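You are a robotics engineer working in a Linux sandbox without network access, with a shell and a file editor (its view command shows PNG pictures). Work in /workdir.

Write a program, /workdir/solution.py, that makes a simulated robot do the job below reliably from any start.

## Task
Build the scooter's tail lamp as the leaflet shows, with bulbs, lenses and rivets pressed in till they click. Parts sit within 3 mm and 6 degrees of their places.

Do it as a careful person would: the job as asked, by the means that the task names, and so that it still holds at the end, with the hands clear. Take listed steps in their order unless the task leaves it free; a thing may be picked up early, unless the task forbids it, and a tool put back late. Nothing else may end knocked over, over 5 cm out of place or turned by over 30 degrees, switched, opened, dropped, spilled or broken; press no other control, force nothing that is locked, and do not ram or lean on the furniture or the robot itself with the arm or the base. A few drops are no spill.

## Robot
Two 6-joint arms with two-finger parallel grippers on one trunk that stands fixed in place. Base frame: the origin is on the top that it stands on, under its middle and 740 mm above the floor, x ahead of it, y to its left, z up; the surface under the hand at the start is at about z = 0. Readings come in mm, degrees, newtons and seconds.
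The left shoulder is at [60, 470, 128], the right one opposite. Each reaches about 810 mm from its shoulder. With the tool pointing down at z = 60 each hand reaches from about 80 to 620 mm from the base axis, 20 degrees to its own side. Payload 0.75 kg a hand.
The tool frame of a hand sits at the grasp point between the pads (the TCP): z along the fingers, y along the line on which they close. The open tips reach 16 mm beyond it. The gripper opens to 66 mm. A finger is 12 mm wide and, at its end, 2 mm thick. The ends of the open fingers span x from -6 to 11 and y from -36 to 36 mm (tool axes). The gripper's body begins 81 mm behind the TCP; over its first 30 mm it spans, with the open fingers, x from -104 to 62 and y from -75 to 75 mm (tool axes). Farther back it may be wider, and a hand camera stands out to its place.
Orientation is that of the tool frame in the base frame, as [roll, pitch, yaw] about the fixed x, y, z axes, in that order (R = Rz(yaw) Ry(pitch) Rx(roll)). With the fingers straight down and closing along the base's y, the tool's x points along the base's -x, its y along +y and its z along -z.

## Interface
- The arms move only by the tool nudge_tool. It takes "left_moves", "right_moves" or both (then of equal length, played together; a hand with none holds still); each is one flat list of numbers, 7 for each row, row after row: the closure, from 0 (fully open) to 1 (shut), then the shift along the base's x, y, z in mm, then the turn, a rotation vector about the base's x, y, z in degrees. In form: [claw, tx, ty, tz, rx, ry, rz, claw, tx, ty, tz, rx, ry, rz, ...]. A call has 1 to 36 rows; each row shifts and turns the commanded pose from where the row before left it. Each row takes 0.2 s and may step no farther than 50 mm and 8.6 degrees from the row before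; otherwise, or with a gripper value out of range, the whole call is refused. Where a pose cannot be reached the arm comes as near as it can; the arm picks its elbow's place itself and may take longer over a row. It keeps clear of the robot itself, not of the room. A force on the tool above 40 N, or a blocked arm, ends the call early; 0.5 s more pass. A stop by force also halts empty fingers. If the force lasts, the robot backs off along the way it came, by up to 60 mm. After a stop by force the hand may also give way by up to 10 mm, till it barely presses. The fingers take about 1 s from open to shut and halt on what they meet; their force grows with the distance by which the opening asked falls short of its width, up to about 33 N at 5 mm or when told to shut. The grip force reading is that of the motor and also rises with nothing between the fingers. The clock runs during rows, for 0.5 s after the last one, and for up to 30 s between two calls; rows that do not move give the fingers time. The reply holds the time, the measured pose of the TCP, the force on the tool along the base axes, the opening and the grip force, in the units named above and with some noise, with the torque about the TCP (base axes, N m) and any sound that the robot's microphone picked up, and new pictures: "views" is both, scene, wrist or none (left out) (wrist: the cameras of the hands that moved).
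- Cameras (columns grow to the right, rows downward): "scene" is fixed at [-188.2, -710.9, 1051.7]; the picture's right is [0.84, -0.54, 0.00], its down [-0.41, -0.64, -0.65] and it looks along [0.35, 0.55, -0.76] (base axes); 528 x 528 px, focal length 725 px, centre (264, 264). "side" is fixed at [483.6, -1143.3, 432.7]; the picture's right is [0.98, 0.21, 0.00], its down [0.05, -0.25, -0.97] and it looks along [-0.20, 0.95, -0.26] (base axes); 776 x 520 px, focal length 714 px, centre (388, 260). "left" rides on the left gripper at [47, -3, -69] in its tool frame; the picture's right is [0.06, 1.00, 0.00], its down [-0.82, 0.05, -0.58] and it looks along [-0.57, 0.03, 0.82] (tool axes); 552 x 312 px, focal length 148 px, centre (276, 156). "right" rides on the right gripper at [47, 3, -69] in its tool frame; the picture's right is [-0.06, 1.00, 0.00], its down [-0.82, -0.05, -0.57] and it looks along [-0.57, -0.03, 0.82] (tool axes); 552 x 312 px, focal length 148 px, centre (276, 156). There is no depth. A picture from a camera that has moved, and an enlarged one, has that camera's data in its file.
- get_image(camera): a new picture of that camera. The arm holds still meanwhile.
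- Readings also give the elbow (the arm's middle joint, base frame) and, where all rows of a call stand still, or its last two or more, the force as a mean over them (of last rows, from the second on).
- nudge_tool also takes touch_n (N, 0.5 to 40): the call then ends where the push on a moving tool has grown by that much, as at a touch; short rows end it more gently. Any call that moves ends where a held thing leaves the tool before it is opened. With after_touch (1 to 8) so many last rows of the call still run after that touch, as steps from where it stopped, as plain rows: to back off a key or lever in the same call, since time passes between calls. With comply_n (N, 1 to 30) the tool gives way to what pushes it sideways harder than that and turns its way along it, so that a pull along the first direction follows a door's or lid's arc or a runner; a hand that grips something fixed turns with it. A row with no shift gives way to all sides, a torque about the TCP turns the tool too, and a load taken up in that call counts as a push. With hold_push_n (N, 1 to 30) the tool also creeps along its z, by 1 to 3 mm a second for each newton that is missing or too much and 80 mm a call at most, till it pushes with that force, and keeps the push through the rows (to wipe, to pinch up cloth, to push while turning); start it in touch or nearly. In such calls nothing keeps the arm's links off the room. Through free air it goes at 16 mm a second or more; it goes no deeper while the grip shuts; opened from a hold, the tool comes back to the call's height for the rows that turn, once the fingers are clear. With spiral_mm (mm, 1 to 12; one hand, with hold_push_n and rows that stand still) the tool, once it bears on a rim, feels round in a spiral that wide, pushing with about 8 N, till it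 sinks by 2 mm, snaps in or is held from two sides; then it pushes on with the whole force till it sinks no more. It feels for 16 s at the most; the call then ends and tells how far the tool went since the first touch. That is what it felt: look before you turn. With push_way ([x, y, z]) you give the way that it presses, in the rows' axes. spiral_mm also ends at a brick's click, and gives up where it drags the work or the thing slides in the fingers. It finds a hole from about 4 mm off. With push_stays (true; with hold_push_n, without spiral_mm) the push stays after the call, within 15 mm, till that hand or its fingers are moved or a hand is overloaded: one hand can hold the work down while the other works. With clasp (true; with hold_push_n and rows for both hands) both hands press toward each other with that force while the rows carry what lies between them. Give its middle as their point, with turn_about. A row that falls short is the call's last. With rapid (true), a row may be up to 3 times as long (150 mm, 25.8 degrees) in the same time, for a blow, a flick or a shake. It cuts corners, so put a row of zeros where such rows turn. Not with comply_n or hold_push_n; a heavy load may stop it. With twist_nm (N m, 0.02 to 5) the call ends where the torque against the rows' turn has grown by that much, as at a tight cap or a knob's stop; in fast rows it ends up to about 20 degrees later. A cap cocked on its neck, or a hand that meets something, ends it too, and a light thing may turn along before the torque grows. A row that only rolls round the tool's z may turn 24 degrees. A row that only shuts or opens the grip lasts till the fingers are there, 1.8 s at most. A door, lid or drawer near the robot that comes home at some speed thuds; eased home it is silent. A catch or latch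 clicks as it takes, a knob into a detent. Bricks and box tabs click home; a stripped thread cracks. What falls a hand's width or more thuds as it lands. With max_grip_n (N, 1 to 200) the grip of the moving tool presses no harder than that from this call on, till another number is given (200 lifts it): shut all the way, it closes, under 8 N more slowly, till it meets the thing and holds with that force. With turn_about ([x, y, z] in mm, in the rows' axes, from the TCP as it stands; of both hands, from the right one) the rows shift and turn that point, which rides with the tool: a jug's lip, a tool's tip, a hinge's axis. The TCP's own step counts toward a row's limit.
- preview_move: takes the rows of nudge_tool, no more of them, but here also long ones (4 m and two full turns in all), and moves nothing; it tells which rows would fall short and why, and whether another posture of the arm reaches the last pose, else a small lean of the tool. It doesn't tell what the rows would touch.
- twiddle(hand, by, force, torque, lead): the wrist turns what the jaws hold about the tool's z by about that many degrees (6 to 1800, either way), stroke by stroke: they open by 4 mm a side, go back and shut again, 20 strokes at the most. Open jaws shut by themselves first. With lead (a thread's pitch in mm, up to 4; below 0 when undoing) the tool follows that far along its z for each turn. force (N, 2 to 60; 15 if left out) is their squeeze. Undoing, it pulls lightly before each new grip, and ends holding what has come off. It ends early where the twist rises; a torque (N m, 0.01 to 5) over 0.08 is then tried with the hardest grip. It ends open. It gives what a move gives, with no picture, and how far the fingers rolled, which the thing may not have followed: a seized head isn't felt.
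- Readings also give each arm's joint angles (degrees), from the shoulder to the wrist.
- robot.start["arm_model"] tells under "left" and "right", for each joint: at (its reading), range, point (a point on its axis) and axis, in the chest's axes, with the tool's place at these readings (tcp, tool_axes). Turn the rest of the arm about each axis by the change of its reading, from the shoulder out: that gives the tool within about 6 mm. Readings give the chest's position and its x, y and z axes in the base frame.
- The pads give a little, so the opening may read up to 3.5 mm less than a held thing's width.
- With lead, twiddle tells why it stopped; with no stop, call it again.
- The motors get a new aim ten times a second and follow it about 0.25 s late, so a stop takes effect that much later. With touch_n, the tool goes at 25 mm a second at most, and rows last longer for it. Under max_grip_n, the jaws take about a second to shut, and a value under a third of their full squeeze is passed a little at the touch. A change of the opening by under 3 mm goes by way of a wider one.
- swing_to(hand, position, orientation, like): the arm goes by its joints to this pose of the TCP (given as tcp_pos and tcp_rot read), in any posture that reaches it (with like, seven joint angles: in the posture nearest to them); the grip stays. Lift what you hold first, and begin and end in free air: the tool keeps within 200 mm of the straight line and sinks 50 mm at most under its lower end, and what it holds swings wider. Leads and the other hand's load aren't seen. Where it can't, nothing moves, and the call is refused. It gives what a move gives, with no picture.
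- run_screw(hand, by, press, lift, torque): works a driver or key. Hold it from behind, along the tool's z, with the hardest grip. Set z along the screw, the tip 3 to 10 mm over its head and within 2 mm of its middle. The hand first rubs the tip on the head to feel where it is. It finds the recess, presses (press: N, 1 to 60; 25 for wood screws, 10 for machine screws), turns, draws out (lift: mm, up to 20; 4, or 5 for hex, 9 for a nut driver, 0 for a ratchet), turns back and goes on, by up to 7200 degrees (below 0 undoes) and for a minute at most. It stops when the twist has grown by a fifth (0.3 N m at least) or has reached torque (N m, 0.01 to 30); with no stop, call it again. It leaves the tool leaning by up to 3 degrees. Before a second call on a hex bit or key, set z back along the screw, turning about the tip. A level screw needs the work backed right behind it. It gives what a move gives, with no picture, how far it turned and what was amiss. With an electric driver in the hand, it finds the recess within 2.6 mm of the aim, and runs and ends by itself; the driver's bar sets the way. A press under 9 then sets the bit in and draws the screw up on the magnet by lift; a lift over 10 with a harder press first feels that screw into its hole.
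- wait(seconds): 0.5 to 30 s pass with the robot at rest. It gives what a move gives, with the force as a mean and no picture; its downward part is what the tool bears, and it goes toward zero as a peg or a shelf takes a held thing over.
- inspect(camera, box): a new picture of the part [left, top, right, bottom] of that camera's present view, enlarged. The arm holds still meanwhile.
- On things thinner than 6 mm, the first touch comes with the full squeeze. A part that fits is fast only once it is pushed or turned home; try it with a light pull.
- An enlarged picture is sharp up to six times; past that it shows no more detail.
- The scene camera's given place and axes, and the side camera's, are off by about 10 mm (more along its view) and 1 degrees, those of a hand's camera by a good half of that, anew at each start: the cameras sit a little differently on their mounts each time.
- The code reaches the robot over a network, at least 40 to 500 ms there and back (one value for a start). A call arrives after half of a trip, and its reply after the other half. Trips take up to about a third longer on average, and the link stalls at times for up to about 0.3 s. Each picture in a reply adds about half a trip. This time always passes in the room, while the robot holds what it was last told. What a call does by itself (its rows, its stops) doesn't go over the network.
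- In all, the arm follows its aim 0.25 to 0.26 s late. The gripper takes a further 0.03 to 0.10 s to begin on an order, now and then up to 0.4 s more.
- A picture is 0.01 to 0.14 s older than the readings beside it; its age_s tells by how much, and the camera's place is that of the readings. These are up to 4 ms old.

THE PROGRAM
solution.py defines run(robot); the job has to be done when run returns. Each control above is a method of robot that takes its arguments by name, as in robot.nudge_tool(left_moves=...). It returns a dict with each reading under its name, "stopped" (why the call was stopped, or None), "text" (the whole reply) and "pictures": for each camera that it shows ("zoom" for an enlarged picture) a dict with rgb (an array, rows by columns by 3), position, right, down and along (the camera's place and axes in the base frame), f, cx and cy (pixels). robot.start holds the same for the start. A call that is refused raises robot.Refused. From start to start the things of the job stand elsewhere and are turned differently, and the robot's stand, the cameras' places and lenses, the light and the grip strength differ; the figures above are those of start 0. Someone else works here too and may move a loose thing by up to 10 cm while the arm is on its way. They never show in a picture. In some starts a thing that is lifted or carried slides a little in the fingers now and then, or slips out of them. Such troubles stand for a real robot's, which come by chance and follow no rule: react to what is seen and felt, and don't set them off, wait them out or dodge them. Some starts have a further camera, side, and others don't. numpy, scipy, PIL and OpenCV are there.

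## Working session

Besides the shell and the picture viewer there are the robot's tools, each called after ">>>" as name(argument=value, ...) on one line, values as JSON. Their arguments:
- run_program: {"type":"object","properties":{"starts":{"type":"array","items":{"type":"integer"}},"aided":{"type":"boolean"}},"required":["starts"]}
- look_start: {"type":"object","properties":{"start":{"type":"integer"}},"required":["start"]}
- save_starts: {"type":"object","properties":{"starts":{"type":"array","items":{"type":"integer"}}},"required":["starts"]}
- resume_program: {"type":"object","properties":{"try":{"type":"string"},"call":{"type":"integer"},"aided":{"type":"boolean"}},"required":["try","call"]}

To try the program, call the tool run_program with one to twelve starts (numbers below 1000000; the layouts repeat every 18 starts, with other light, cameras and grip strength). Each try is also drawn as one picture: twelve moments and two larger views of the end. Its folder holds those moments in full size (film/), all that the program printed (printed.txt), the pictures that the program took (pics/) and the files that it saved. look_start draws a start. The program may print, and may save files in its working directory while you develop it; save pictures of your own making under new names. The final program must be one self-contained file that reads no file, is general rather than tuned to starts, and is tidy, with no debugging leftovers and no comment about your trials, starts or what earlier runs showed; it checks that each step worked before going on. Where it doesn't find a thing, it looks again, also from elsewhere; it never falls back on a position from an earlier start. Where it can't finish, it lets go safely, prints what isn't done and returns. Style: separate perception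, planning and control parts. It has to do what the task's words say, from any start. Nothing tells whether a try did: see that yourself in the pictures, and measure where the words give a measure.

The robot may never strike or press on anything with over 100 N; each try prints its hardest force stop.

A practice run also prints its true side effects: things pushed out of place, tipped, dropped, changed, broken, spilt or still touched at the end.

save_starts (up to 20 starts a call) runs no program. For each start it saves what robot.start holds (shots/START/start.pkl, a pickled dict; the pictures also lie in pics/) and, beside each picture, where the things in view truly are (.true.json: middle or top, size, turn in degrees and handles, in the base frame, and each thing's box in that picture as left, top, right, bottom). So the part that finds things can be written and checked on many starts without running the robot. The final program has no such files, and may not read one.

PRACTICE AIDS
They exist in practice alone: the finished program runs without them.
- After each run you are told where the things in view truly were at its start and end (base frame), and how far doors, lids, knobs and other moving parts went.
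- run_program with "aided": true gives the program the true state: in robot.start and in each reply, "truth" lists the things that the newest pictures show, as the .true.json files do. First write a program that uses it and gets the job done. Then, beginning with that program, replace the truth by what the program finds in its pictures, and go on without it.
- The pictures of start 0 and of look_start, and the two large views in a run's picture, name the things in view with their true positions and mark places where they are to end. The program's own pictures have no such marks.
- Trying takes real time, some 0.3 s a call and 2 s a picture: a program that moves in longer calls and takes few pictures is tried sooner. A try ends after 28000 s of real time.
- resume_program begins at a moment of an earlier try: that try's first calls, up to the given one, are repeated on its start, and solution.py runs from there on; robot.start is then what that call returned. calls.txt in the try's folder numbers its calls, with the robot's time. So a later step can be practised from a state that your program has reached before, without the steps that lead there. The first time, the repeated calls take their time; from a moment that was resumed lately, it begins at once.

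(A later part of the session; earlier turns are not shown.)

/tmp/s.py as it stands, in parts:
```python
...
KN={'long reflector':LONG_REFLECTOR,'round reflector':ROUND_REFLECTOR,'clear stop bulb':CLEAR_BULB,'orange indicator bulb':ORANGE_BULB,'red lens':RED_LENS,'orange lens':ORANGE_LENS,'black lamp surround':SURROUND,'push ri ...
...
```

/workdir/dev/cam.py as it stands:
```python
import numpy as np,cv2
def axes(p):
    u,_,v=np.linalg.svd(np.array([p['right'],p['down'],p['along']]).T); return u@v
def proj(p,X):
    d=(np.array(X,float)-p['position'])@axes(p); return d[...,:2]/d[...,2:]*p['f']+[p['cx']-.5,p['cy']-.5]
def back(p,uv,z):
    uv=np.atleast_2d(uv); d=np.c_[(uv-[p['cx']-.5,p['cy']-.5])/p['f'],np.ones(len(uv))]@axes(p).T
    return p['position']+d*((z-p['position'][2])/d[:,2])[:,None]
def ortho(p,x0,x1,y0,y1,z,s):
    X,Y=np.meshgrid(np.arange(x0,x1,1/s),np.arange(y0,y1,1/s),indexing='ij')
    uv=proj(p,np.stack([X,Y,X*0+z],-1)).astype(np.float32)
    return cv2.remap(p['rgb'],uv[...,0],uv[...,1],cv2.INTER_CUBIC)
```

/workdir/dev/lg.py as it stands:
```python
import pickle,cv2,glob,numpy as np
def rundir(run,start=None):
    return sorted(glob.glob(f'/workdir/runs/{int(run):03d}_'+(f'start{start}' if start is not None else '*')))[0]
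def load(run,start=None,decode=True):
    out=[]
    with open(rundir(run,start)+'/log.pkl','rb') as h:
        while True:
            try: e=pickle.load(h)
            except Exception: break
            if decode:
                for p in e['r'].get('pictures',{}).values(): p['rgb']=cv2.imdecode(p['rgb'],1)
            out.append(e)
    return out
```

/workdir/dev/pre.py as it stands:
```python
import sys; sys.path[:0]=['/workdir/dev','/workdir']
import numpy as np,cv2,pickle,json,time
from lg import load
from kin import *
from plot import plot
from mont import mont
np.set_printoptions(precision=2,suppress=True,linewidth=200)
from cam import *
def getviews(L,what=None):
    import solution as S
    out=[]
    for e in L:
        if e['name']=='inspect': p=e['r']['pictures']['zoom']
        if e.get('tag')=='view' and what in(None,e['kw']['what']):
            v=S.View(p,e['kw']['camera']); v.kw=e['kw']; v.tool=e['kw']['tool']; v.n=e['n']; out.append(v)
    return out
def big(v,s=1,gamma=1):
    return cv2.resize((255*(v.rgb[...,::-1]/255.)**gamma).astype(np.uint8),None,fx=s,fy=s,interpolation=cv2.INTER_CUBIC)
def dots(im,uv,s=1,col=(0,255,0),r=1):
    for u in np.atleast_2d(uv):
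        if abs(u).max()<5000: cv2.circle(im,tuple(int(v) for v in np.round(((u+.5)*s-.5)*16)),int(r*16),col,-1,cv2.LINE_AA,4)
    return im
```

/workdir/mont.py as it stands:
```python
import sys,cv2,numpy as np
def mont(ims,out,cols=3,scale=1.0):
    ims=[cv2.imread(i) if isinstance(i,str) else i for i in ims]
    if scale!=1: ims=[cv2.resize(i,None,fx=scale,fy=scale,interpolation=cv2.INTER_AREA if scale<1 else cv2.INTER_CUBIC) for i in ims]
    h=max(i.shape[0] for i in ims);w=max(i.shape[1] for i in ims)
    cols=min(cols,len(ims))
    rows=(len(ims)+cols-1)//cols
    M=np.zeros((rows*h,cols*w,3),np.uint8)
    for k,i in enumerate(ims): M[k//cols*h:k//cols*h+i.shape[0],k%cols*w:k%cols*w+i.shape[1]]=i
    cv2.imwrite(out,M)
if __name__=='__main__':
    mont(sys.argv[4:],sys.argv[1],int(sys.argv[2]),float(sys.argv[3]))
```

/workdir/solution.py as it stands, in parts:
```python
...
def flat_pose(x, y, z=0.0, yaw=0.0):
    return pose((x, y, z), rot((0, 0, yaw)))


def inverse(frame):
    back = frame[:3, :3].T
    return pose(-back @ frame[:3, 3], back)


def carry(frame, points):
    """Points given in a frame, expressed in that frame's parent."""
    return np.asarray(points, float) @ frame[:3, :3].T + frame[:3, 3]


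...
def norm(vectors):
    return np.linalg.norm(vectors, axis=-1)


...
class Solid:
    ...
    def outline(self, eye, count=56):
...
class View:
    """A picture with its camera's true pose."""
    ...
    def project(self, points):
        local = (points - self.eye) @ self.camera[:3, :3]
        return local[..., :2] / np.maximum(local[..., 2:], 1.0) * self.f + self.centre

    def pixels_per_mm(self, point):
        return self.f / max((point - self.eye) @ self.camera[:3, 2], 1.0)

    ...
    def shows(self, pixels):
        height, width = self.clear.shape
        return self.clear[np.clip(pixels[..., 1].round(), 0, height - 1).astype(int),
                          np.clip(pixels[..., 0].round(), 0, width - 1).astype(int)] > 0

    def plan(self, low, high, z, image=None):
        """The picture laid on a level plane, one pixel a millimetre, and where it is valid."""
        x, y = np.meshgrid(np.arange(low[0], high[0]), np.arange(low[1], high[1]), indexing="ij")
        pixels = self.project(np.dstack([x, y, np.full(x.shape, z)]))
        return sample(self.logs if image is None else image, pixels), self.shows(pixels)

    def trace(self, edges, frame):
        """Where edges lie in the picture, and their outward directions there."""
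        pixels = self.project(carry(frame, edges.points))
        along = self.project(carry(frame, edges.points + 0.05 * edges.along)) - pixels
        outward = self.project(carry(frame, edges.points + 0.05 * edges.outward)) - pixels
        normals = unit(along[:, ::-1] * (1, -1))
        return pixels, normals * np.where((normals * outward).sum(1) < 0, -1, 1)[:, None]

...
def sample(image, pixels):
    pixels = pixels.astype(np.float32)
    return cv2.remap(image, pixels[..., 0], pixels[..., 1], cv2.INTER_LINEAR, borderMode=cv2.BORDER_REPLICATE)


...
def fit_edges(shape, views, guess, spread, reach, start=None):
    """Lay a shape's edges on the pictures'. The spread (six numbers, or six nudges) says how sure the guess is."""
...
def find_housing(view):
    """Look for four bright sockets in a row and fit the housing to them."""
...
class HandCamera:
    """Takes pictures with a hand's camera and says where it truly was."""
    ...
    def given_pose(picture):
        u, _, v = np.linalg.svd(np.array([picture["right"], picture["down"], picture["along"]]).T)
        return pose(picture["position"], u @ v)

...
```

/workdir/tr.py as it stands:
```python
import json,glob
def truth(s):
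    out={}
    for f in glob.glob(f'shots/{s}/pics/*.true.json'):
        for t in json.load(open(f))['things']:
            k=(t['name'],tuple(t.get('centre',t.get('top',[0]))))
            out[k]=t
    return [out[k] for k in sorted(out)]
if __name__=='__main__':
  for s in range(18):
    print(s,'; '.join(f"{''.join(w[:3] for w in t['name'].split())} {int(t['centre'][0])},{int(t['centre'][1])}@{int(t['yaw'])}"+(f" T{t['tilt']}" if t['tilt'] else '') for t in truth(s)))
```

>>> run_program(starts=[19,22,27,28,29,30,32,33])

```text
start 19: the program ran to its end; ended at 144 s after 74 calls; force stops 0; side effects: none; picture: runs/013_start19/film.png
truly, at the start (base frame, mm): long reflector middle [397.0, -145.0, 10.0], turned -105.0 degrees; round reflector middle [131.0, -33.0, 10.0], turned 60.0 degrees; round reflector middle [385.0, 161.0, 10.0], turned -62.0 degrees; black lamp surround middle [493.0, 6.0, 7.0], turned 90.0 degrees; clear stop bulb middle [181.0, 38.0, 21.0], turned -15.0 degrees; clear stop bulb middle [120.0, -148.0, 21.0], turned -143.0 degrees; orange indicator bulb middle [156.0, -300.0, 19.0], turned 131.0 degrees; orange indicator bulb middle [205.0, -128.0, 19.0], turned -138.0 degrees; red lens middle [343.0, 26.0, 24.0], turned -68.0 degrees; orange lens middle [270.0, 240.0, 24.0], turned -57.0 degrees; orange lens middle [136.0, 160.0, 24.0], turned -66.0 degrees; push rivet middle [305.0, -80.0, 12.0], turned 46.0 degrees; push rivet middle [456.0, -287.0, 12.0], turned -27.0 degrees; bulb board middle [304.0, -255.0, 10.0], turned -90.0 degrees; large lapped valve middle [274.0, -405.0, 40.0], turned -90.0 degrees; red rubber seal middle [380.0, -433.0, 14.0], turned -90.0 degrees
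truly, at the end (base frame, mm): long reflector middle [397.0, -145.0, 10.0], turned -105.0 degrees; round reflector middle [131.0, -33.0, 10.0], turned 60.0 degrees; round reflector middle [385.0, 161.0, 10.0], turned -62.0 degrees; black lamp surround middle [493.0, 6.0, 7.0], turned 90.0 degrees; clear stop bulb middle [181.0, 38.0, 21.0], turned -15.0 degrees; clear stop bulb middle [120.0, -148.0, 21.0], turned -143.0 degrees; orange indicator bulb middle [156.0, -300.0, 19.0], turned 131.0 degrees; orange indicator bulb middle [205.0, -128.0, 19.0], turned -138.0 degrees; red lens middle [343.0, 26.0, 24.0], turned -68.0 degrees; orange lens middle [270.0, 240.0, 24.0], turned -57.0 degrees; orange lens middle [136.0, 160.0, 24.0], turned -66.0 degrees; push rivet middle [305.0, -80.0, 12.0], turned 46.0 degrees; push rivet middle [456.0, -287.0, 12.0], turned -27.0 degrees; large lapped valve middle [274.0, -405.0, 40.0], turned -90.0 degrees; small lapped valve middle [274.0, -465.0, 40.0], turned -90.0 degrees; valve block middle [249.0, -435.0, 16.0], turned -90.0 degrees

start 22: the program ran to its end; ended at 141 s after 74 calls; force stops 0; side effects: none; picture: runs/013_start22/film.png
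truly, at the start (base frame, mm): long reflector middle [111.0, 38.0, 10.0], turned 20.0 degrees; round reflector middle [332.0, -17.0, 10.0], turned 131.0 degrees; round reflector middle [131.0, 187.0, 10.0], turned -24.0 degrees; black lamp surround middle [449.0, 38.0, 7.0], turned -92.0 degrees; clear stop bulb middle [212.0, -91.0, 21.0], turned -87.0 degrees; clear stop bulb middle [142.0, -240.0, 21.0], turned -95.0 degrees; orange indicator bulb middle [193.0, -261.0, 19.0], turned 145.0 degrees; orange indicator bulb middle [119.0, -135.0, 19.0], turned -173.0 degrees; red lens middle [328.0, 269.0, 24.0], turned 74.0 degrees; orange lens middle [474.0, 396.0, 24.0], turned -49.0 degrees; orange lens middle [314.0, -102.0, 24.0], turned -21.0 degrees; push rivet middle [425.0, -162.0, 12.0], turned -112.0 degrees; push rivet middle [346.0, 103.0, 12.0], turned 35.0 degrees; bulb board middle [304.0, -205.0, 10.0], turned -90.0 degrees; large lapped valve middle [274.0, -355.0, 40.0], turned -90.0 degrees; hollow dowel middle [225.0, -355.0, 18.0], turned -90.0 degrees
truly, at the end (base frame, mm): long reflector middle [111.0, 38.0, 10.0], turned 20.0 degrees; round reflector middle [332.0, -17.0, 10.0], turned 131.0 degrees; round reflector middle [131.0, 187.0, 10.0], turned -24.0 degrees; black lamp surround middle [449.0, 38.0, 7.0], turned -92.0 degrees; clear stop bulb middle [212.0, -91.0, 21.0], turned -87.0 degrees; clear stop bulb middle [142.0, -240.0, 21.0], turned -95.0 degrees; orange indicator bulb middle [193.0, -261.0, 19.0], turned 145.0 degrees; orange indicator bulb middle [119.0, -135.0, 19.0], turned -173.0 degrees; red lens middle [328.0, 269.0, 24.0], turned 74.0 degrees; orange lens middle [474.0, 396.0, 24.0], turned -49.0 degrees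; orange lens middle [314.0, -102.0, 24.0], turned -21.0 degrees; push rivet middle [425.0, -162.0, 12.0], turned -112.0 degrees; push rivet middle [346.0, 103.0, 12.0], turned 35.0 degrees; small lapped valve middle [274.0, -415.0, 40.0], turned -90.0 degrees; large lapped valve middle [274.0, -355.0, 40.0], turned -90.0 degrees; piston box middle [275.0, 510.0, 25.0], turned -86.0 degrees

start 27: the program ran to its end; ended at 134 s after 74 calls; force stops 0; side effects: none; picture: runs/013_start27/film.png
truly, at the start (base frame, mm): long reflector middle [160.0, -327.0, 10.0], turned -4.0 degrees; round reflector middle [381.0, -154.0, 10.0], turned -21.0 degrees; round reflector middle [146.0, 29.0, 10.0], turned -158.0 degrees; black lamp surround middle [465.0, -40.0, 7.0], turned -90.0 degrees; clear stop bulb middle [306.0, -3.0, 21.0], turned -89.0 degrees; clear stop bulb middle [188.0, -145.0, 21.0], turned -152.0 degrees; orange indicator bulb middle [435.0, -279.0, 19.0], turned 65.0 degrees; orange indicator bulb middle [278.0, -235.0, 27.0], turned 143.0 degrees; red lens middle [321.0, 81.0, 24.0], turned 137.0 degrees; orange lens middle [302.0, 277.0, 24.0], turned 146.0 degrees; orange lens middle [458.0, 155.0, 24.0], turned -138.0 degrees; push rivet middle [384.0, -71.0, 12.0], turned 134.0 degrees; push rivet middle [447.0, -226.0, 12.0], turned 15.0 degrees; bulb board middle [304.0, -249.0, 10.0], turned -91.0 degrees; large lapped valve middle [274.0, -405.0, 40.0], turned -90.0 degrees; small lapped valve middle [274.0, -465.0, 40.0], turned -90.0 degrees
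truly, at the end (base frame, mm): long reflector middle [160.0, -327.0, 10.0], turned -4.0 degrees; round reflector middle [381.0, -154.0, 10.0], turned -21.0 degrees; round reflector middle [146.0, 29.0, 10.0], turned -158.0 degrees; black lamp surround middle [465.0, -40.0, 7.0], turned -90.0 degrees; clear stop bulb middle [306.0, -3.0, 21.0], turned -89.0 degrees; clear stop bulb middle [188.0, -145.0, 21.0], turned -152.0 degrees; orange indicator bulb middle [435.0, -279.0, 19.0], turned 65.0 degrees; orange indicator bulb middle [278.0, -235.0, 27.0], turned 143.0 degrees; red lens middle [321.0, 81.0, 24.0], turned 137.0 degrees; orange lens middle [302.0, 277.0, 24.0], turned 146.0 degrees; orange lens middle [458.0, 155.0, 24.0], turned -138.0 degrees; push rivet middle [384.0, -71.0, 12.0], turned 134.0 degrees; push rivet middle [447.0, -226.0, 12.0], turned 15.0 degrees; large lapped valve middle [274.0, -405.0, 40.0], turned -90.0 degrees; small lapped valve middle [274.0, -465.0, 40.0], turned -90.0 degrees; piston box middle [275.0, 460.0, 25.0], turned -86.0 degrees

start 28: the program ran to its end; ended at 129 s after 74 calls; force stops 0; side effects: none; picture: runs/013_start28/film.png
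truly, at the start (base frame, mm): long reflector middle [377.0, 149.0, 10.0], turned 12.0 degrees; round reflector middle [225.0, 72.0, 10.0], turned -17.0 degrees; round reflector middle [455.0, 218.0, 10.0], turned -99.0 degrees; black lamp surround middle [463.0, -83.0, 7.0], turned -92.0 degrees; clear stop bulb middle [137.0, -124.0, 21.0], turned 36.0 degrees; clear stop bulb middle [173.0, -280.0, 21.0], turned 177.0 degrees; orange indicator bulb middle [52.0, -76.0, 19.0], turned 142.0 degrees; orange indicator bulb middle [350.0, -27.0, 19.0], turned 139.0 degrees; red lens middle [282.0, 264.0, 24.0], turned -137.0 degrees; orange lens middle [123.0, 80.0, 24.0], turned 156.0 degrees; orange lens middle [305.0, 69.0, 24.0], turned 11.0 degrees; push rivet middle [438.0, -300.0, 12.0], turned 140.0 degrees; push rivet middle [359.0, -81.0, 12.0], turned -48.0 degrees; bulb board middle [303.0, -255.0, 10.0], turned -90.0 degrees; tail lamp leaflet middle [618.0, -115.0, 133.0], turned -89.0 degrees; large lapped valve middle [274.0, -405.0, 40.0], turned -90.0 degrees
truly, at the end (base frame, mm): long reflector middle [377.0, 149.0, 10.0], turned 12.0 degrees; round reflector middle [225.0, 72.0, 10.0], turned -17.0 degrees; round reflector middle [455.0, 218.0, 10.0], turned -99.0 degrees; black lamp surround middle [463.0, -83.0, 7.0], turned -92.0 degrees; clear stop bulb middle [137.0, -124.0, 21.0], turned 36.0 degrees; clear stop bulb middle [173.0, -280.0, 21.0], turned 177.0 degrees; orange indicator bulb middle [350.0, -27.0, 19.0], turned 139.0 degrees; red lens middle [282.0, 264.0, 24.0], turned -137.0 degrees; orange lens middle [123.0, 80.0, 24.0], turned 156.0 degrees; orange lens middle [305.0, 69.0, 24.0], turned 11.0 degrees; push rivet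 middle [438.0, -300.0, 12.0], turned 140.0 degrees; push rivet middle [359.0, -81.0, 12.0], turned -48.0 degrees; large lapped valve middle [274.0, -405.0, 40.0], turned -90.0 degrees; small lapped valve middle [274.0, -465.0, 40.0], turned -90.0 degrees; piston box middle [275.0, 460.0, 25.0], turned -86.0 degrees; valve block middle [249.0, -435.0, 16.0], turned -90.0 degrees

start 29: the program ran to its end; ended at 146 s after 74 calls; force stops 0; side effects: none; picture: runs/013_start29/film.png
truly, at the start (base frame, mm): long reflector middle [173.0, 50.0, 10.0], turned 0.0 degrees; round reflector middle [310.0, 105.0, 10.0], turned 13.0 degrees; round reflector middle [256.0, 238.0, 10.0], turned 115.0 degrees; black lamp surround middle [475.0, -10.0, 7.0], turned -94.0 degrees; clear stop bulb middle [140.0, -65.0, 21.0], turned -19.0 degrees; clear stop bulb middle [380.0, -190.0, 21.0], turned 34.0 degrees; orange indicator bulb middle [401.0, -34.0, 19.0], turned 36.0 degrees; orange indicator bulb middle [490.0, -198.0, 19.0], turned 139.0 degrees; red lens middle [522.0, -269.0, 24.0], turned 169.0 degrees; orange lens middle [388.0, -105.0, 24.0], turned 73.0 degrees; orange lens middle [327.0, 312.0, 24.0], turned 18.0 degrees; push rivet middle [363.0, 14.0, 12.0], turned -49.0 degrees; push rivet middle [181.0, -161.0, 12.0], turned -45.0 degrees; bulb board middle [304.0, -255.0, 10.0], turned -90.0 degrees; large lapped valve middle [274.0, -405.0, 40.0], turned -90.0 degrees; red rubber seal middle [380.0, -433.0, 14.0], turned -90.0 degrees
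truly, at the end (base frame, mm): long reflector middle [173.0, 50.0, 10.0], turned 0.0 degrees; round reflector middle [310.0, 105.0, 10.0], turned 13.0 degrees; round reflector middle [256.0, 238.0, 10.0], turned 115.0 degrees; black lamp surround middle [475.0, -10.0, 7.0], turned -94.0 degrees; clear stop bulb middle [140.0, -65.0, 21.0], turned -19.0 degrees; clear stop bulb middle [380.0, -190.0, 21.0], turned 34.0 degrees; orange indicator bulb middle [401.0, -34.0, 19.0], turned 36.0 degrees; orange indicator bulb middle [490.0, -198.0, 19.0], turned 139.0 degrees; red lens middle [522.0, -269.0, 24.0], turned 169.0 degrees; orange lens middle [388.0, -105.0, 24.0], turned 73.0 degrees; orange lens middle [327.0, 312.0, 24.0], turned 18.0 degrees; push rivet middle [363.0, 14.0, 12.0], turned -49.0 degrees; push rivet middle [181.0, -161.0, 12.0], turned -45.0 degrees; large lapped valve middle [274.0, -405.0, 40.0], turned -90.0 degrees; small lapped valve middle [274.0, -465.0, 40.0], turned -90.0 degrees; piston box middle [275.0, 460.0, 25.0], turned -86.0 degrees

start 30: the program ran to its end; ended at 130 s after 74 calls; force stops 0; side effects: none; picture: runs/013_start30/film.png
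truly, at the start (base frame, mm): long reflector middle [332.0, -66.0, 10.0], turned 128.0 degrees; round reflector middle [174.0, 29.0, 10.0], turned -46.0 degrees; round reflector middle [227.0, -154.0, 10.0], turned -172.0 degrees; black lamp surround middle [443.0, -46.0, 7.0], turned 94.0 degrees; clear stop bulb middle [436.0, -211.0, 21.0], turned -158.0 degrees; clear stop bulb middle [359.0, -147.0, 21.0], turned -1.0 degrees; orange indicator bulb middle [151.0, -58.0, 19.0], turned 83.0 degrees; orange indicator bulb middle [115.0, -70.0, 19.0], turned 106.0 degrees; red lens middle [372.0, 204.0, 24.0], turned 44.0 degrees; orange lens middle [301.0, 104.0, 24.0], turned 18.0 degrees; orange lens middle [161.0, 173.0, 24.0], turned 65.0 degrees; push rivet middle [75.0, -62.0, 12.0], turned -125.0 degrees; push rivet middle [78.0, -261.0, 12.0], turned 88.0 degrees; large lapped valve middle [274.0, -405.0, 40.0], turned -90.0 degrees; red rubber seal middle [380.0, -433.0, 14.0], turned -90.0 degrees; small lapped valve middle [274.0, -465.0, 40.0], turned -90.0 degrees
truly, at the end (base frame, mm): long reflector middle [332.0, -66.0, 10.0], turned 128.0 degrees; round reflector middle [174.0, 29.0, 10.0], turned -46.0 degrees; round reflector middle [227.0, -154.0, 10.0], turned -172.0 degrees; black lamp surround middle [443.0, -46.0, 7.0], turned 94.0 degrees; clear stop bulb middle [436.0, -211.0, 21.0], turned -158.0 degrees; clear stop bulb middle [359.0, -147.0, 21.0], turned -1.0 degrees; orange indicator bulb middle [151.0, -58.0, 19.0], turned 83.0 degrees; orange indicator bulb middle [115.0, -70.0, 19.0], turned 106.0 degrees; red lens middle [372.0, 204.0, 24.0], turned 44.0 degrees; orange lens middle [301.0, 104.0, 24.0], turned 18.0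 degrees; orange lens middle [161.0, 173.0, 24.0], turned 65.0 degrees; push rivet middle [75.0, -62.0, 12.0], turned -125.0 degrees; push rivet middle [78.0, -261.0, 12.0], turned 88.0 degrees; large lapped valve middle [274.0, -405.0, 40.0], turned -90.0 degrees; small lapped valve middle [274.0, -465.0, 40.0], turned -90.0 degrees; piston box middle [275.0, 460.0, 25.0], turned -86.0 degrees

start 32: the program ran to its end; ended at 126 s after 74 calls; force stops 0; side effects: none; picture: runs/013_start32/film.png
truly, at the start (base frame, mm): long reflector middle [346.0, -23.0, 10.0], turned -90.0 degrees; round reflector middle [416.0, 249.0, 10.0], turned 66.0 degrees; round reflector middle [177.0, -33.0, 10.0], turned -80.0 degrees; black lamp surround middle [494.0, 27.0, 7.0], turned -94.0 degrees; clear stop bulb middle [368.0, 102.0, 21.0], turned 112.0 degrees; clear stop bulb middle [411.0, -272.0, 21.0], turned -179.0 degrees; orange indicator bulb middle [389.0, -128.0, 19.0], turned -101.0 degrees; orange indicator bulb middle [147.0, -120.0, 19.0], turned 83.0 degrees; red lens middle [330.0, 207.0, 24.0], turned 115.0 degrees; orange lens middle [214.0, 112.0, 24.0], turned -114.0 degrees; orange lens middle [244.0, 296.0, 24.0], turned -8.0 degrees; push rivet middle [171.0, -334.0, 12.0], turned -135.0 degrees; push rivet middle [432.0, -145.0, 12.0], turned -63.0 degrees; bulb board middle [303.0, -255.0, 10.0], turned -90.0 degrees; large lapped valve middle [274.0, -405.0, 40.0], turned -90.0 degrees; hollow dowel middle [225.0, -405.0, 18.0], turned -90.0 degrees
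truly, at the end (base frame, mm): long reflector middle [346.0, -23.0, 10.0], turned -90.0 degrees; round reflector middle [416.0, 249.0, 10.0], turned 66.0 degrees; round reflector middle [177.0, -33.0, 10.0], turned -80.0 degrees; black lamp surround middle [494.0, 27.0, 7.0], turned -94.0 degrees; clear stop bulb middle [368.0, 102.0, 21.0], turned 112.0 degrees; clear stop bulb middle [411.0, -272.0, 21.0], turned -179.0 degrees; orange indicator bulb middle [389.0, -128.0, 19.0], turned -101.0 degrees; orange indicator bulb middle [147.0, -120.0, 19.0], turned 83.0 degrees; red lens middle [330.0, 207.0, 24.0], turned 115.0 degrees; orange lens middle [214.0, 112.0, 24.0], turned -114.0 degrees; orange lens middle [244.0, 296.0, 24.0], turned -8.0 degrees; push rivet middle [171.0, -334.0, 12.0], turned -135.0 degrees; push rivet middle [432.0, -145.0, 12.0], turned -63.0 degrees; large lapped valve middle [274.0, -405.0, 40.0], turned -90.0 degrees; small lapped valve middle [274.0, -465.0, 40.0], turned -90.0 degrees; piston box middle [275.0, 460.0, 25.0], turned -86.0 degrees

start 33: the program ran to its end; ended at 149 s after 74 calls; force stops 0; side effects: none; picture: runs/013_start33/film.png
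truly, at the start (base frame, mm): long reflector middle [150.0, -29.0, 10.0], turned -36.0 degrees; round reflector middle [160.0, 105.0, 10.0], turned 145.0 degrees; round reflector middle [302.0, 166.0, 10.0], turned 19.0 degrees; black lamp surround middle [443.0, -66.0, 7.0], turned 98.0 degrees; clear stop bulb middle [288.0, -170.0, 21.0], turned -161.0 degrees; clear stop bulb middle [65.0, -334.0, 21.0], turned 144.0 degrees; orange indicator bulb middle [358.0, -161.0, 19.0], turned -118.0 degrees; orange indicator bulb middle [191.0, -215.0, 19.0], turned -111.0 degrees; red lens middle [334.0, 64.0, 24.0], turned -100.0 degrees; orange lens middle [467.0, 130.0, 24.0], turned 9.0 degrees; orange lens middle [580.0, 174.0, 24.0], turned 107.0 degrees; push rivet middle [470.0, -342.0, 12.0], turned 73.0 degrees; push rivet middle [144.0, -130.0, 12.0], turned -180.0 degrees; bulb board middle [303.0, -255.0, 10.0], turned -90.0 degrees; large lapped valve middle [274.0, -405.0, 40.0], turned -90.0 degrees; tail lamp leaflet middle [638.0, -101.0, 133.0], turned -92.0 degrees
truly, at the end (base frame, mm): long reflector middle [150.0, -29.0, 10.0], turned -36.0 degrees; round reflector middle [160.0, 105.0, 10.0], turned 145.0 degrees; round reflector middle [302.0, 166.0, 10.0], turned 19.0 degrees; black lamp surround middle [443.0, -66.0, 7.0], turned 98.0 degrees; clear stop bulb middle [288.0, -170.0, 21.0], turned -161.0 degrees; clear stop bulb middle [65.0, -334.0, 21.0], turned 144.0 degrees; orange indicator bulb middle [358.0, -161.0, 19.0], turned -118.0 degrees; orange indicator bulb middle [191.0, -215.0, 19.0], turned -111.0 degrees; red lens middle [334.0, 64.0, 24.0], turned -100.0 degrees; orange lens middle [467.0, 130.0, 24.0], turned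 9.0 degrees; orange lens middle [580.0, 174.0, 24.0], turned 107.0 degrees; push rivet middle [470.0, -342.0, 12.0], turned 73.0 degrees; push rivet middle [144.0, -130.0, 12.0], turned -180.0 degrees; large lapped valve middle [274.0, -405.0, 40.0], turned -90.0 degrees; small lapped valve middle [274.0, -465.0, 40.0], turned -90.0 degrees; piston box middle [275.0, 460.0, 25.0], turned -86.0 degrees
```

```bash
cd /workdir; cat > /tmp/t.py <<'EOF'
from pre import *
from solution import *
ims=[]
for s in(19,22,27,28,29,30,32,33):
    L=load(13,s); V=getviews(L,'survey'); c=[e['kw'] for e in L if e.get('tag')=='cal']; r=[e['kw'] for e in L if e.get('tag')=='calres'][0]
    print(s,len(c),sum(k['sup']>.6 for k in c),r['values'][-4:],'rms',r['res'][25:].std().round(2),[v.kw['tilt'] for v in V] if s==19 else '')
    if s in(22,28,33):
        M=np.zeros((720,1040,3));W=np.full((720,1040),1e9); x,y=np.meshgrid(np.arange(-50,670),np.arange(-520,520),indexing='ij')
        for v in V:
            p,ok=v.plan((-50,-520),(670,520),0,v.smooth); d=np.where(ok,np.hypot(x-v.kw['spot'][0],y-v.kw['spot'][1]),1e10); M[d<W]=p[d<W]; W=np.minimum(W,d)
        ims.append(M[::-1,::-1,::-1].astype(np.uint8))
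    if s==27: ex=np.vstack([np.hstack([big(V[i])[:,16:536] for i in r]) for r in((1,2),(5,6))])
mont(ims+[ex],'v/a.png',2,.8)
EOF
./py /tmp/t.py
```

```text
19 20 19 [267.08 -40.38  -0.5   89.69] rms 0.5 [9, 0, 0, 0, 0, 3, 12, 24, 0, 0, 0, 9, 18]
22 20 20 [263.38   7.24  -1.36  89.83] rms 1.01 
27 20 20 [259.05 -41.33   0.84  89.94] rms 0.72 
28 20 19 [264.13 -41.02  -0.91  89.48] rms 0.7 
29 20 19 [263.23 -41.83   0.3   90.42] rms 0.77 
30 20 19 [261.99 -41.59   0.19  89.28] rms 0.64 
32 20 20 [266.07 -38.32   0.12  90.09] rms 0.56 
33 20 20 [264.57 -39.78  -0.82  90.31] rms 0.44 
```

View /workdir/v/a.png

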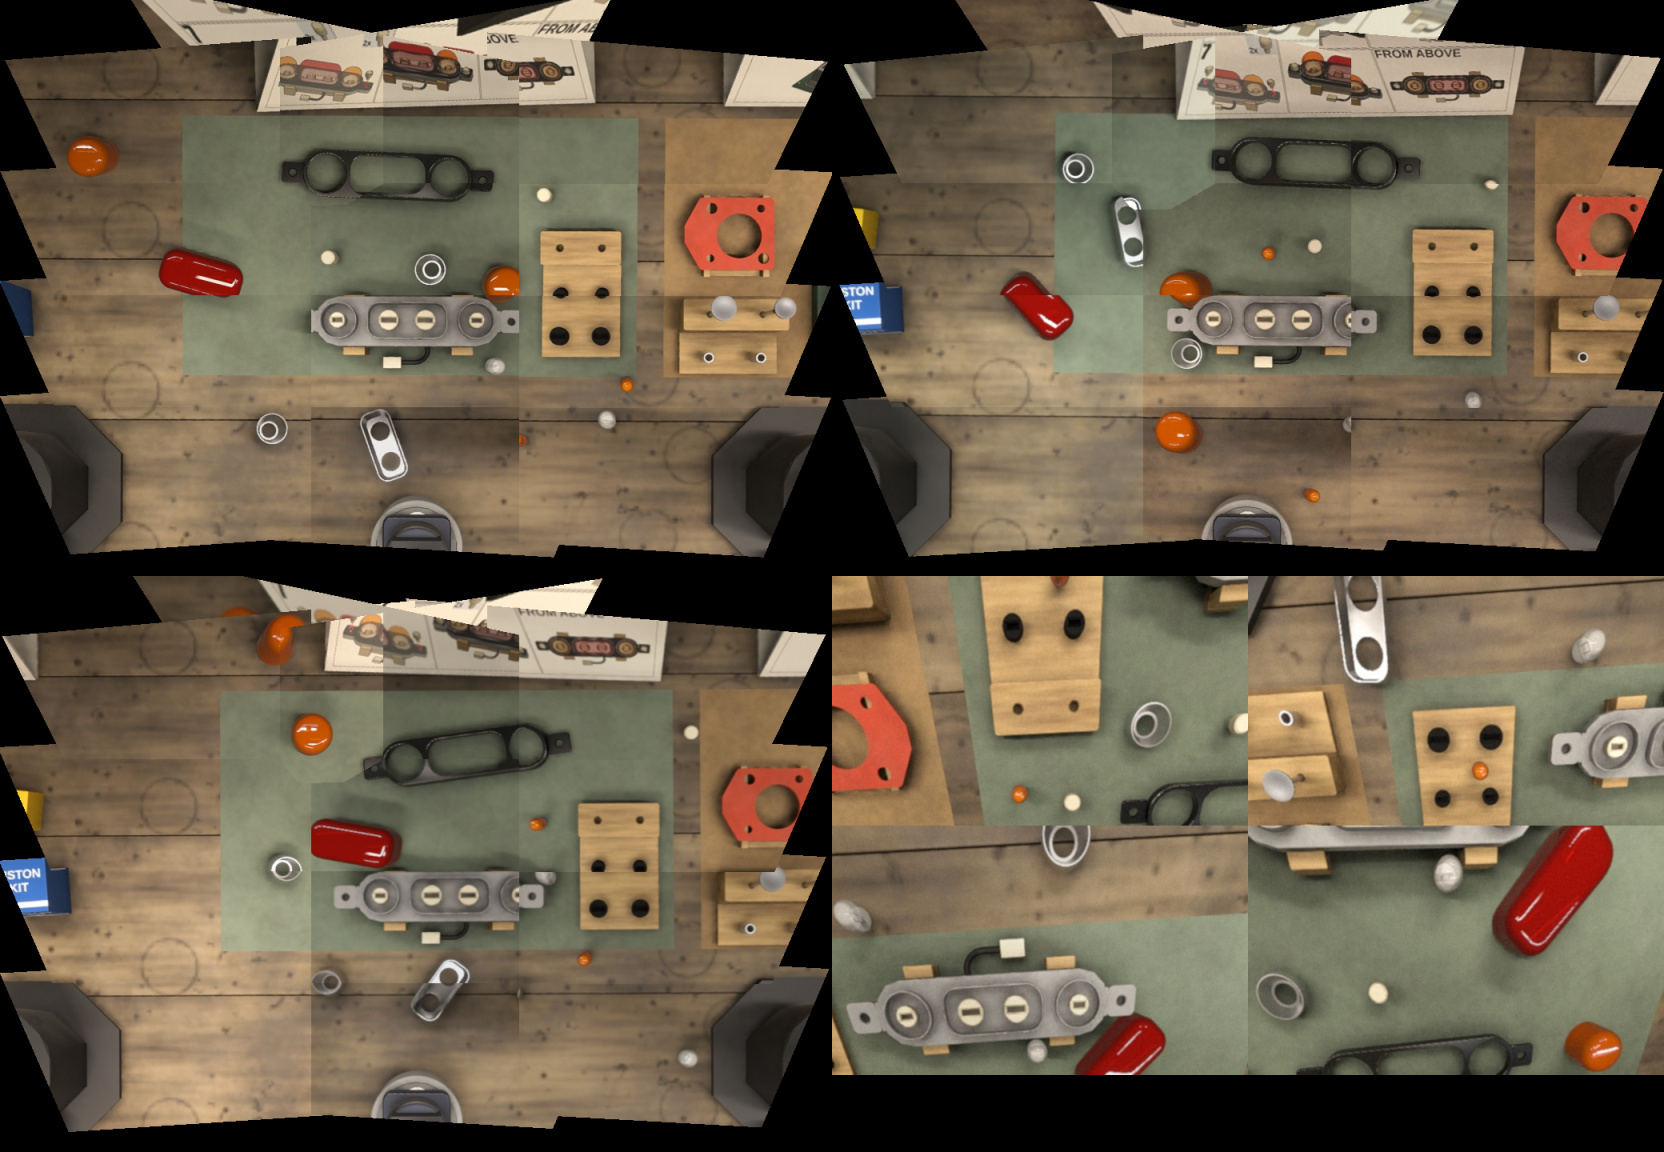

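```bash
cd /workdir && cat > /tmp/t.py <<'EOF'
from pre import *
from solution import *
from tr import truth
import collections
F=collections.defaultdict(list)
for s in(19,22,27,28,29,30,32,33):
    L=load(13,s); V=getviews(L,'survey'); H=flat_pose(*[e['kw'] for e in L if e.get('tag')=='calres'][0]['values'][-4:])
    wb={}
    ins=[e for e in L if e['name']=='inspect']
    for side,e in(('left',ins[1]),('right',ins[11])):
        p=e['r']['pictures']['zoom']; v=View(p,HandCamera.given_pose(p)); f=find_housing(v)
        pts=np.array([(u,w,33.7) for u in(-125,-108,-50,50,108,125) for w in(-8,8)]); c=np.median(sample(v.logs,v.project(carry(f.frame,pts))[None])[0],0); wb[side]=c
    print(s,wb['left'],wb['right'])
    for t in truth(s%18):
        if t['name'] not in KN: continue
        k=KN[t['name']]; G=flat_pose(t['centre'][0]+H[0,3]-263.4,t['centre'][1],t['foot_top_z'][0],t['yaw'])
        for i,v in enumerate(V):
            if v.shows(v.project(carry(G,k.shape.cloud))).mean()<.95: continue
            f=fit_edges(k.shape,[v],G,(4,4,.5,.01,.01,3 if k.oblong else .01),4)
            e=k.shape.solids[0].outline(carry(inverse(f.frame),v.eye)); px,n=v.trace(e,f.frame); m=px.mean(0); z=v.pixels_per_mm(G[:3,3])
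            inside=sample(v.logs,np.array([m+(px-m)*q for q in(.2,.5,.7,.85)])).reshape(-1,3)-wb['right' if i<8 else 'left']; out=sample(v.logs,(px+n*3*z)[None])[0]-wb['right' if i<8 else 'left']
            F[k.name].append((np.median(inside[:,0]-inside[:,1]),np.median(inside[:,1]-inside[:,2]),np.median(inside.mean(1)),np.median(inside.mean(1))-np.median(out.mean(1)),f.support,norm((f.frame-G)[:2,3])))
for k,v in F.items(): print(k,len(v)); print(np.percentile(v,[0,10,50,90,100],axis=0).T.round(2).tolist())
EOF
./py /tmp/t.py
```

```text
19 [5.24 5.23 5.2 ] [5.31 5.27 5.22]Traceback (most recent call last):
  File "/tmp/t.py", line 15, in <module>
    if t['name'] not in KN: continue
                        ^^
NameError: name 'KN' is not defined
```

```bash
cd /workdir && cat >> dev/pre.py <<'EOF'
def kinds():
    import solution as S
    return {'long reflector':S.LONG_REFLECTOR,'round reflector':S.ROUND_REFLECTOR,'clear stop bulb':S.CLEAR_BULB,'orange indicator bulb':S.ORANGE_BULB,'red lens':S.RED_LENS,'orange lens':S.ORANGE_LENS,'black lamp surround':S.SURROUND,'push rivet':S.RIVET}
EOF
sed -i 's/^import collections/import collections; KN=kinds()/' /tmp/t.py; ./py /tmp/t.py
```

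```text
19 [5.24 5.23 5.2 ] [5.31 5.27 5.22]
22 [5.25 5.2  5.13] [5.24 5.2  5.14]
27 [5.26 5.23 5.21] [5.33 5.3  5.24]
28 [5.21 5.19 5.15] [5.21 5.15 5.1 ]
29 [5.   4.97 4.94] [5.06 5.02 4.99]
30 [5.25 5.19 5.1 ] [5.11 5.1  5.06]
32 [5.29 5.24 5.19] [5.13 5.12 5.11]
33 [5.36 5.3  5.24] [5.16 5.13 5.09]
surround 8
[[-0.07, -0.07, -0.06, -0.06, -0.06], [0.1, 0.11, 0.11, 0.11, 0.12], [-0.8, -0.75, -0.68, -0.61, -0.59], [-0.06, -0.05, -0.02, 0.09, 0.16], [0.83, 0.83, 0.91, 0.97, 0.97], [1.23, 1.35, 1.8, 3.8, 5.53]]
clear bulb 25
[[-0.0, 0.0, 0.01, 0.01, 0.01], [0.01, 0.01, 0.02, 0.03, 0.03], [-0.2, -0.08, 0.01, 0.1, 0.12], [0.17, 0.35, 0.45, 0.74, 0.82], [0.42, 0.53, 0.67, 0.85, 0.91], [0.63, 0.79, 1.55, 2.48, 3.74]]
long reflector 7
[[-0.03, -0.03, -0.0, 0.0, 0.0], [-0.02, -0.01, 0.0, 0.03, 0.05], [-0.52, -0.51, -0.26, 0.14, 0.18], [-0.04, -0.0, 0.23, 0.71, 0.77], [0.74, 0.81, 0.94, 1.0, 1.0], [0.69, 0.73, 1.52, 3.14, 3.21]]
orange bulb 28
[[0.49, 0.51, 0.53, 0.55, 0.57], [0.63, 0.75, 1.04, 1.2, 1.23], [-0.81, -0.78, -0.67, -0.6, -0.5], [-0.4, -0.33, -0.22, 0.02, 0.08], [0.38, 0.4, 0.6, 0.79, 0.9], [0.23, 0.56, 1.41, 2.29, 3.65]]
orange lens 27
[[0.63, 0.65, 0.67, 0.68, 0.69], [0.9, 0.97, 1.3, 1.45, 1.6], [-1.03, -0.96, -0.83, -0.75, -0.74], [-0.62, -0.56, -0.45, -0.27, -0.18], [0.53, 0.67, 0.94, 1.0, 1.0], [0.32, 1.04, 2.06, 3.34, 3.63]]
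rivet 32
[[-0.04, 0.0, 0.02, 0.03, 0.04], [0.05, 0.08, 0.1, 0.11, 0.12], [0.19, 0.21, 0.28, 0.34, 0.42], [0.63, 0.66, 0.7, 0.85, 1.14], [0.53, 0.55, 0.78, 0.91, 1.0], [0.23, 0.5, 1.57, 3.21, 6.09]]
red lens 6
[[1.34, 1.36, 1.43, 1.46, 1.46], [0.11, 0.12, 0.14, 0.16, 0.16], [-1.26, -1.24, -1.21, -1.17, -1.14], [-0.88, -0.88, -0.76, -0.64, -0.59], [0.6, 0.61, 0.72, 0.87, 0.93], [0.22, 0.37, 1.42, 2.83, 3.83]]
round reflector 31
[[-0.05, -0.04, -0.03, 0.05, 0.06], [0.02, 0.03, 0.05, 0.06, 0.07], [-0.82, -0.63, -0.55, -0.42, -0.36], [-0.16, -0.14, -0.06, 0.05, 0.07], [0.61, 0.71, 0.86, 0.93, 1.0], [0.09, 0.26, 1.52, 3.46, 3.91]]
```

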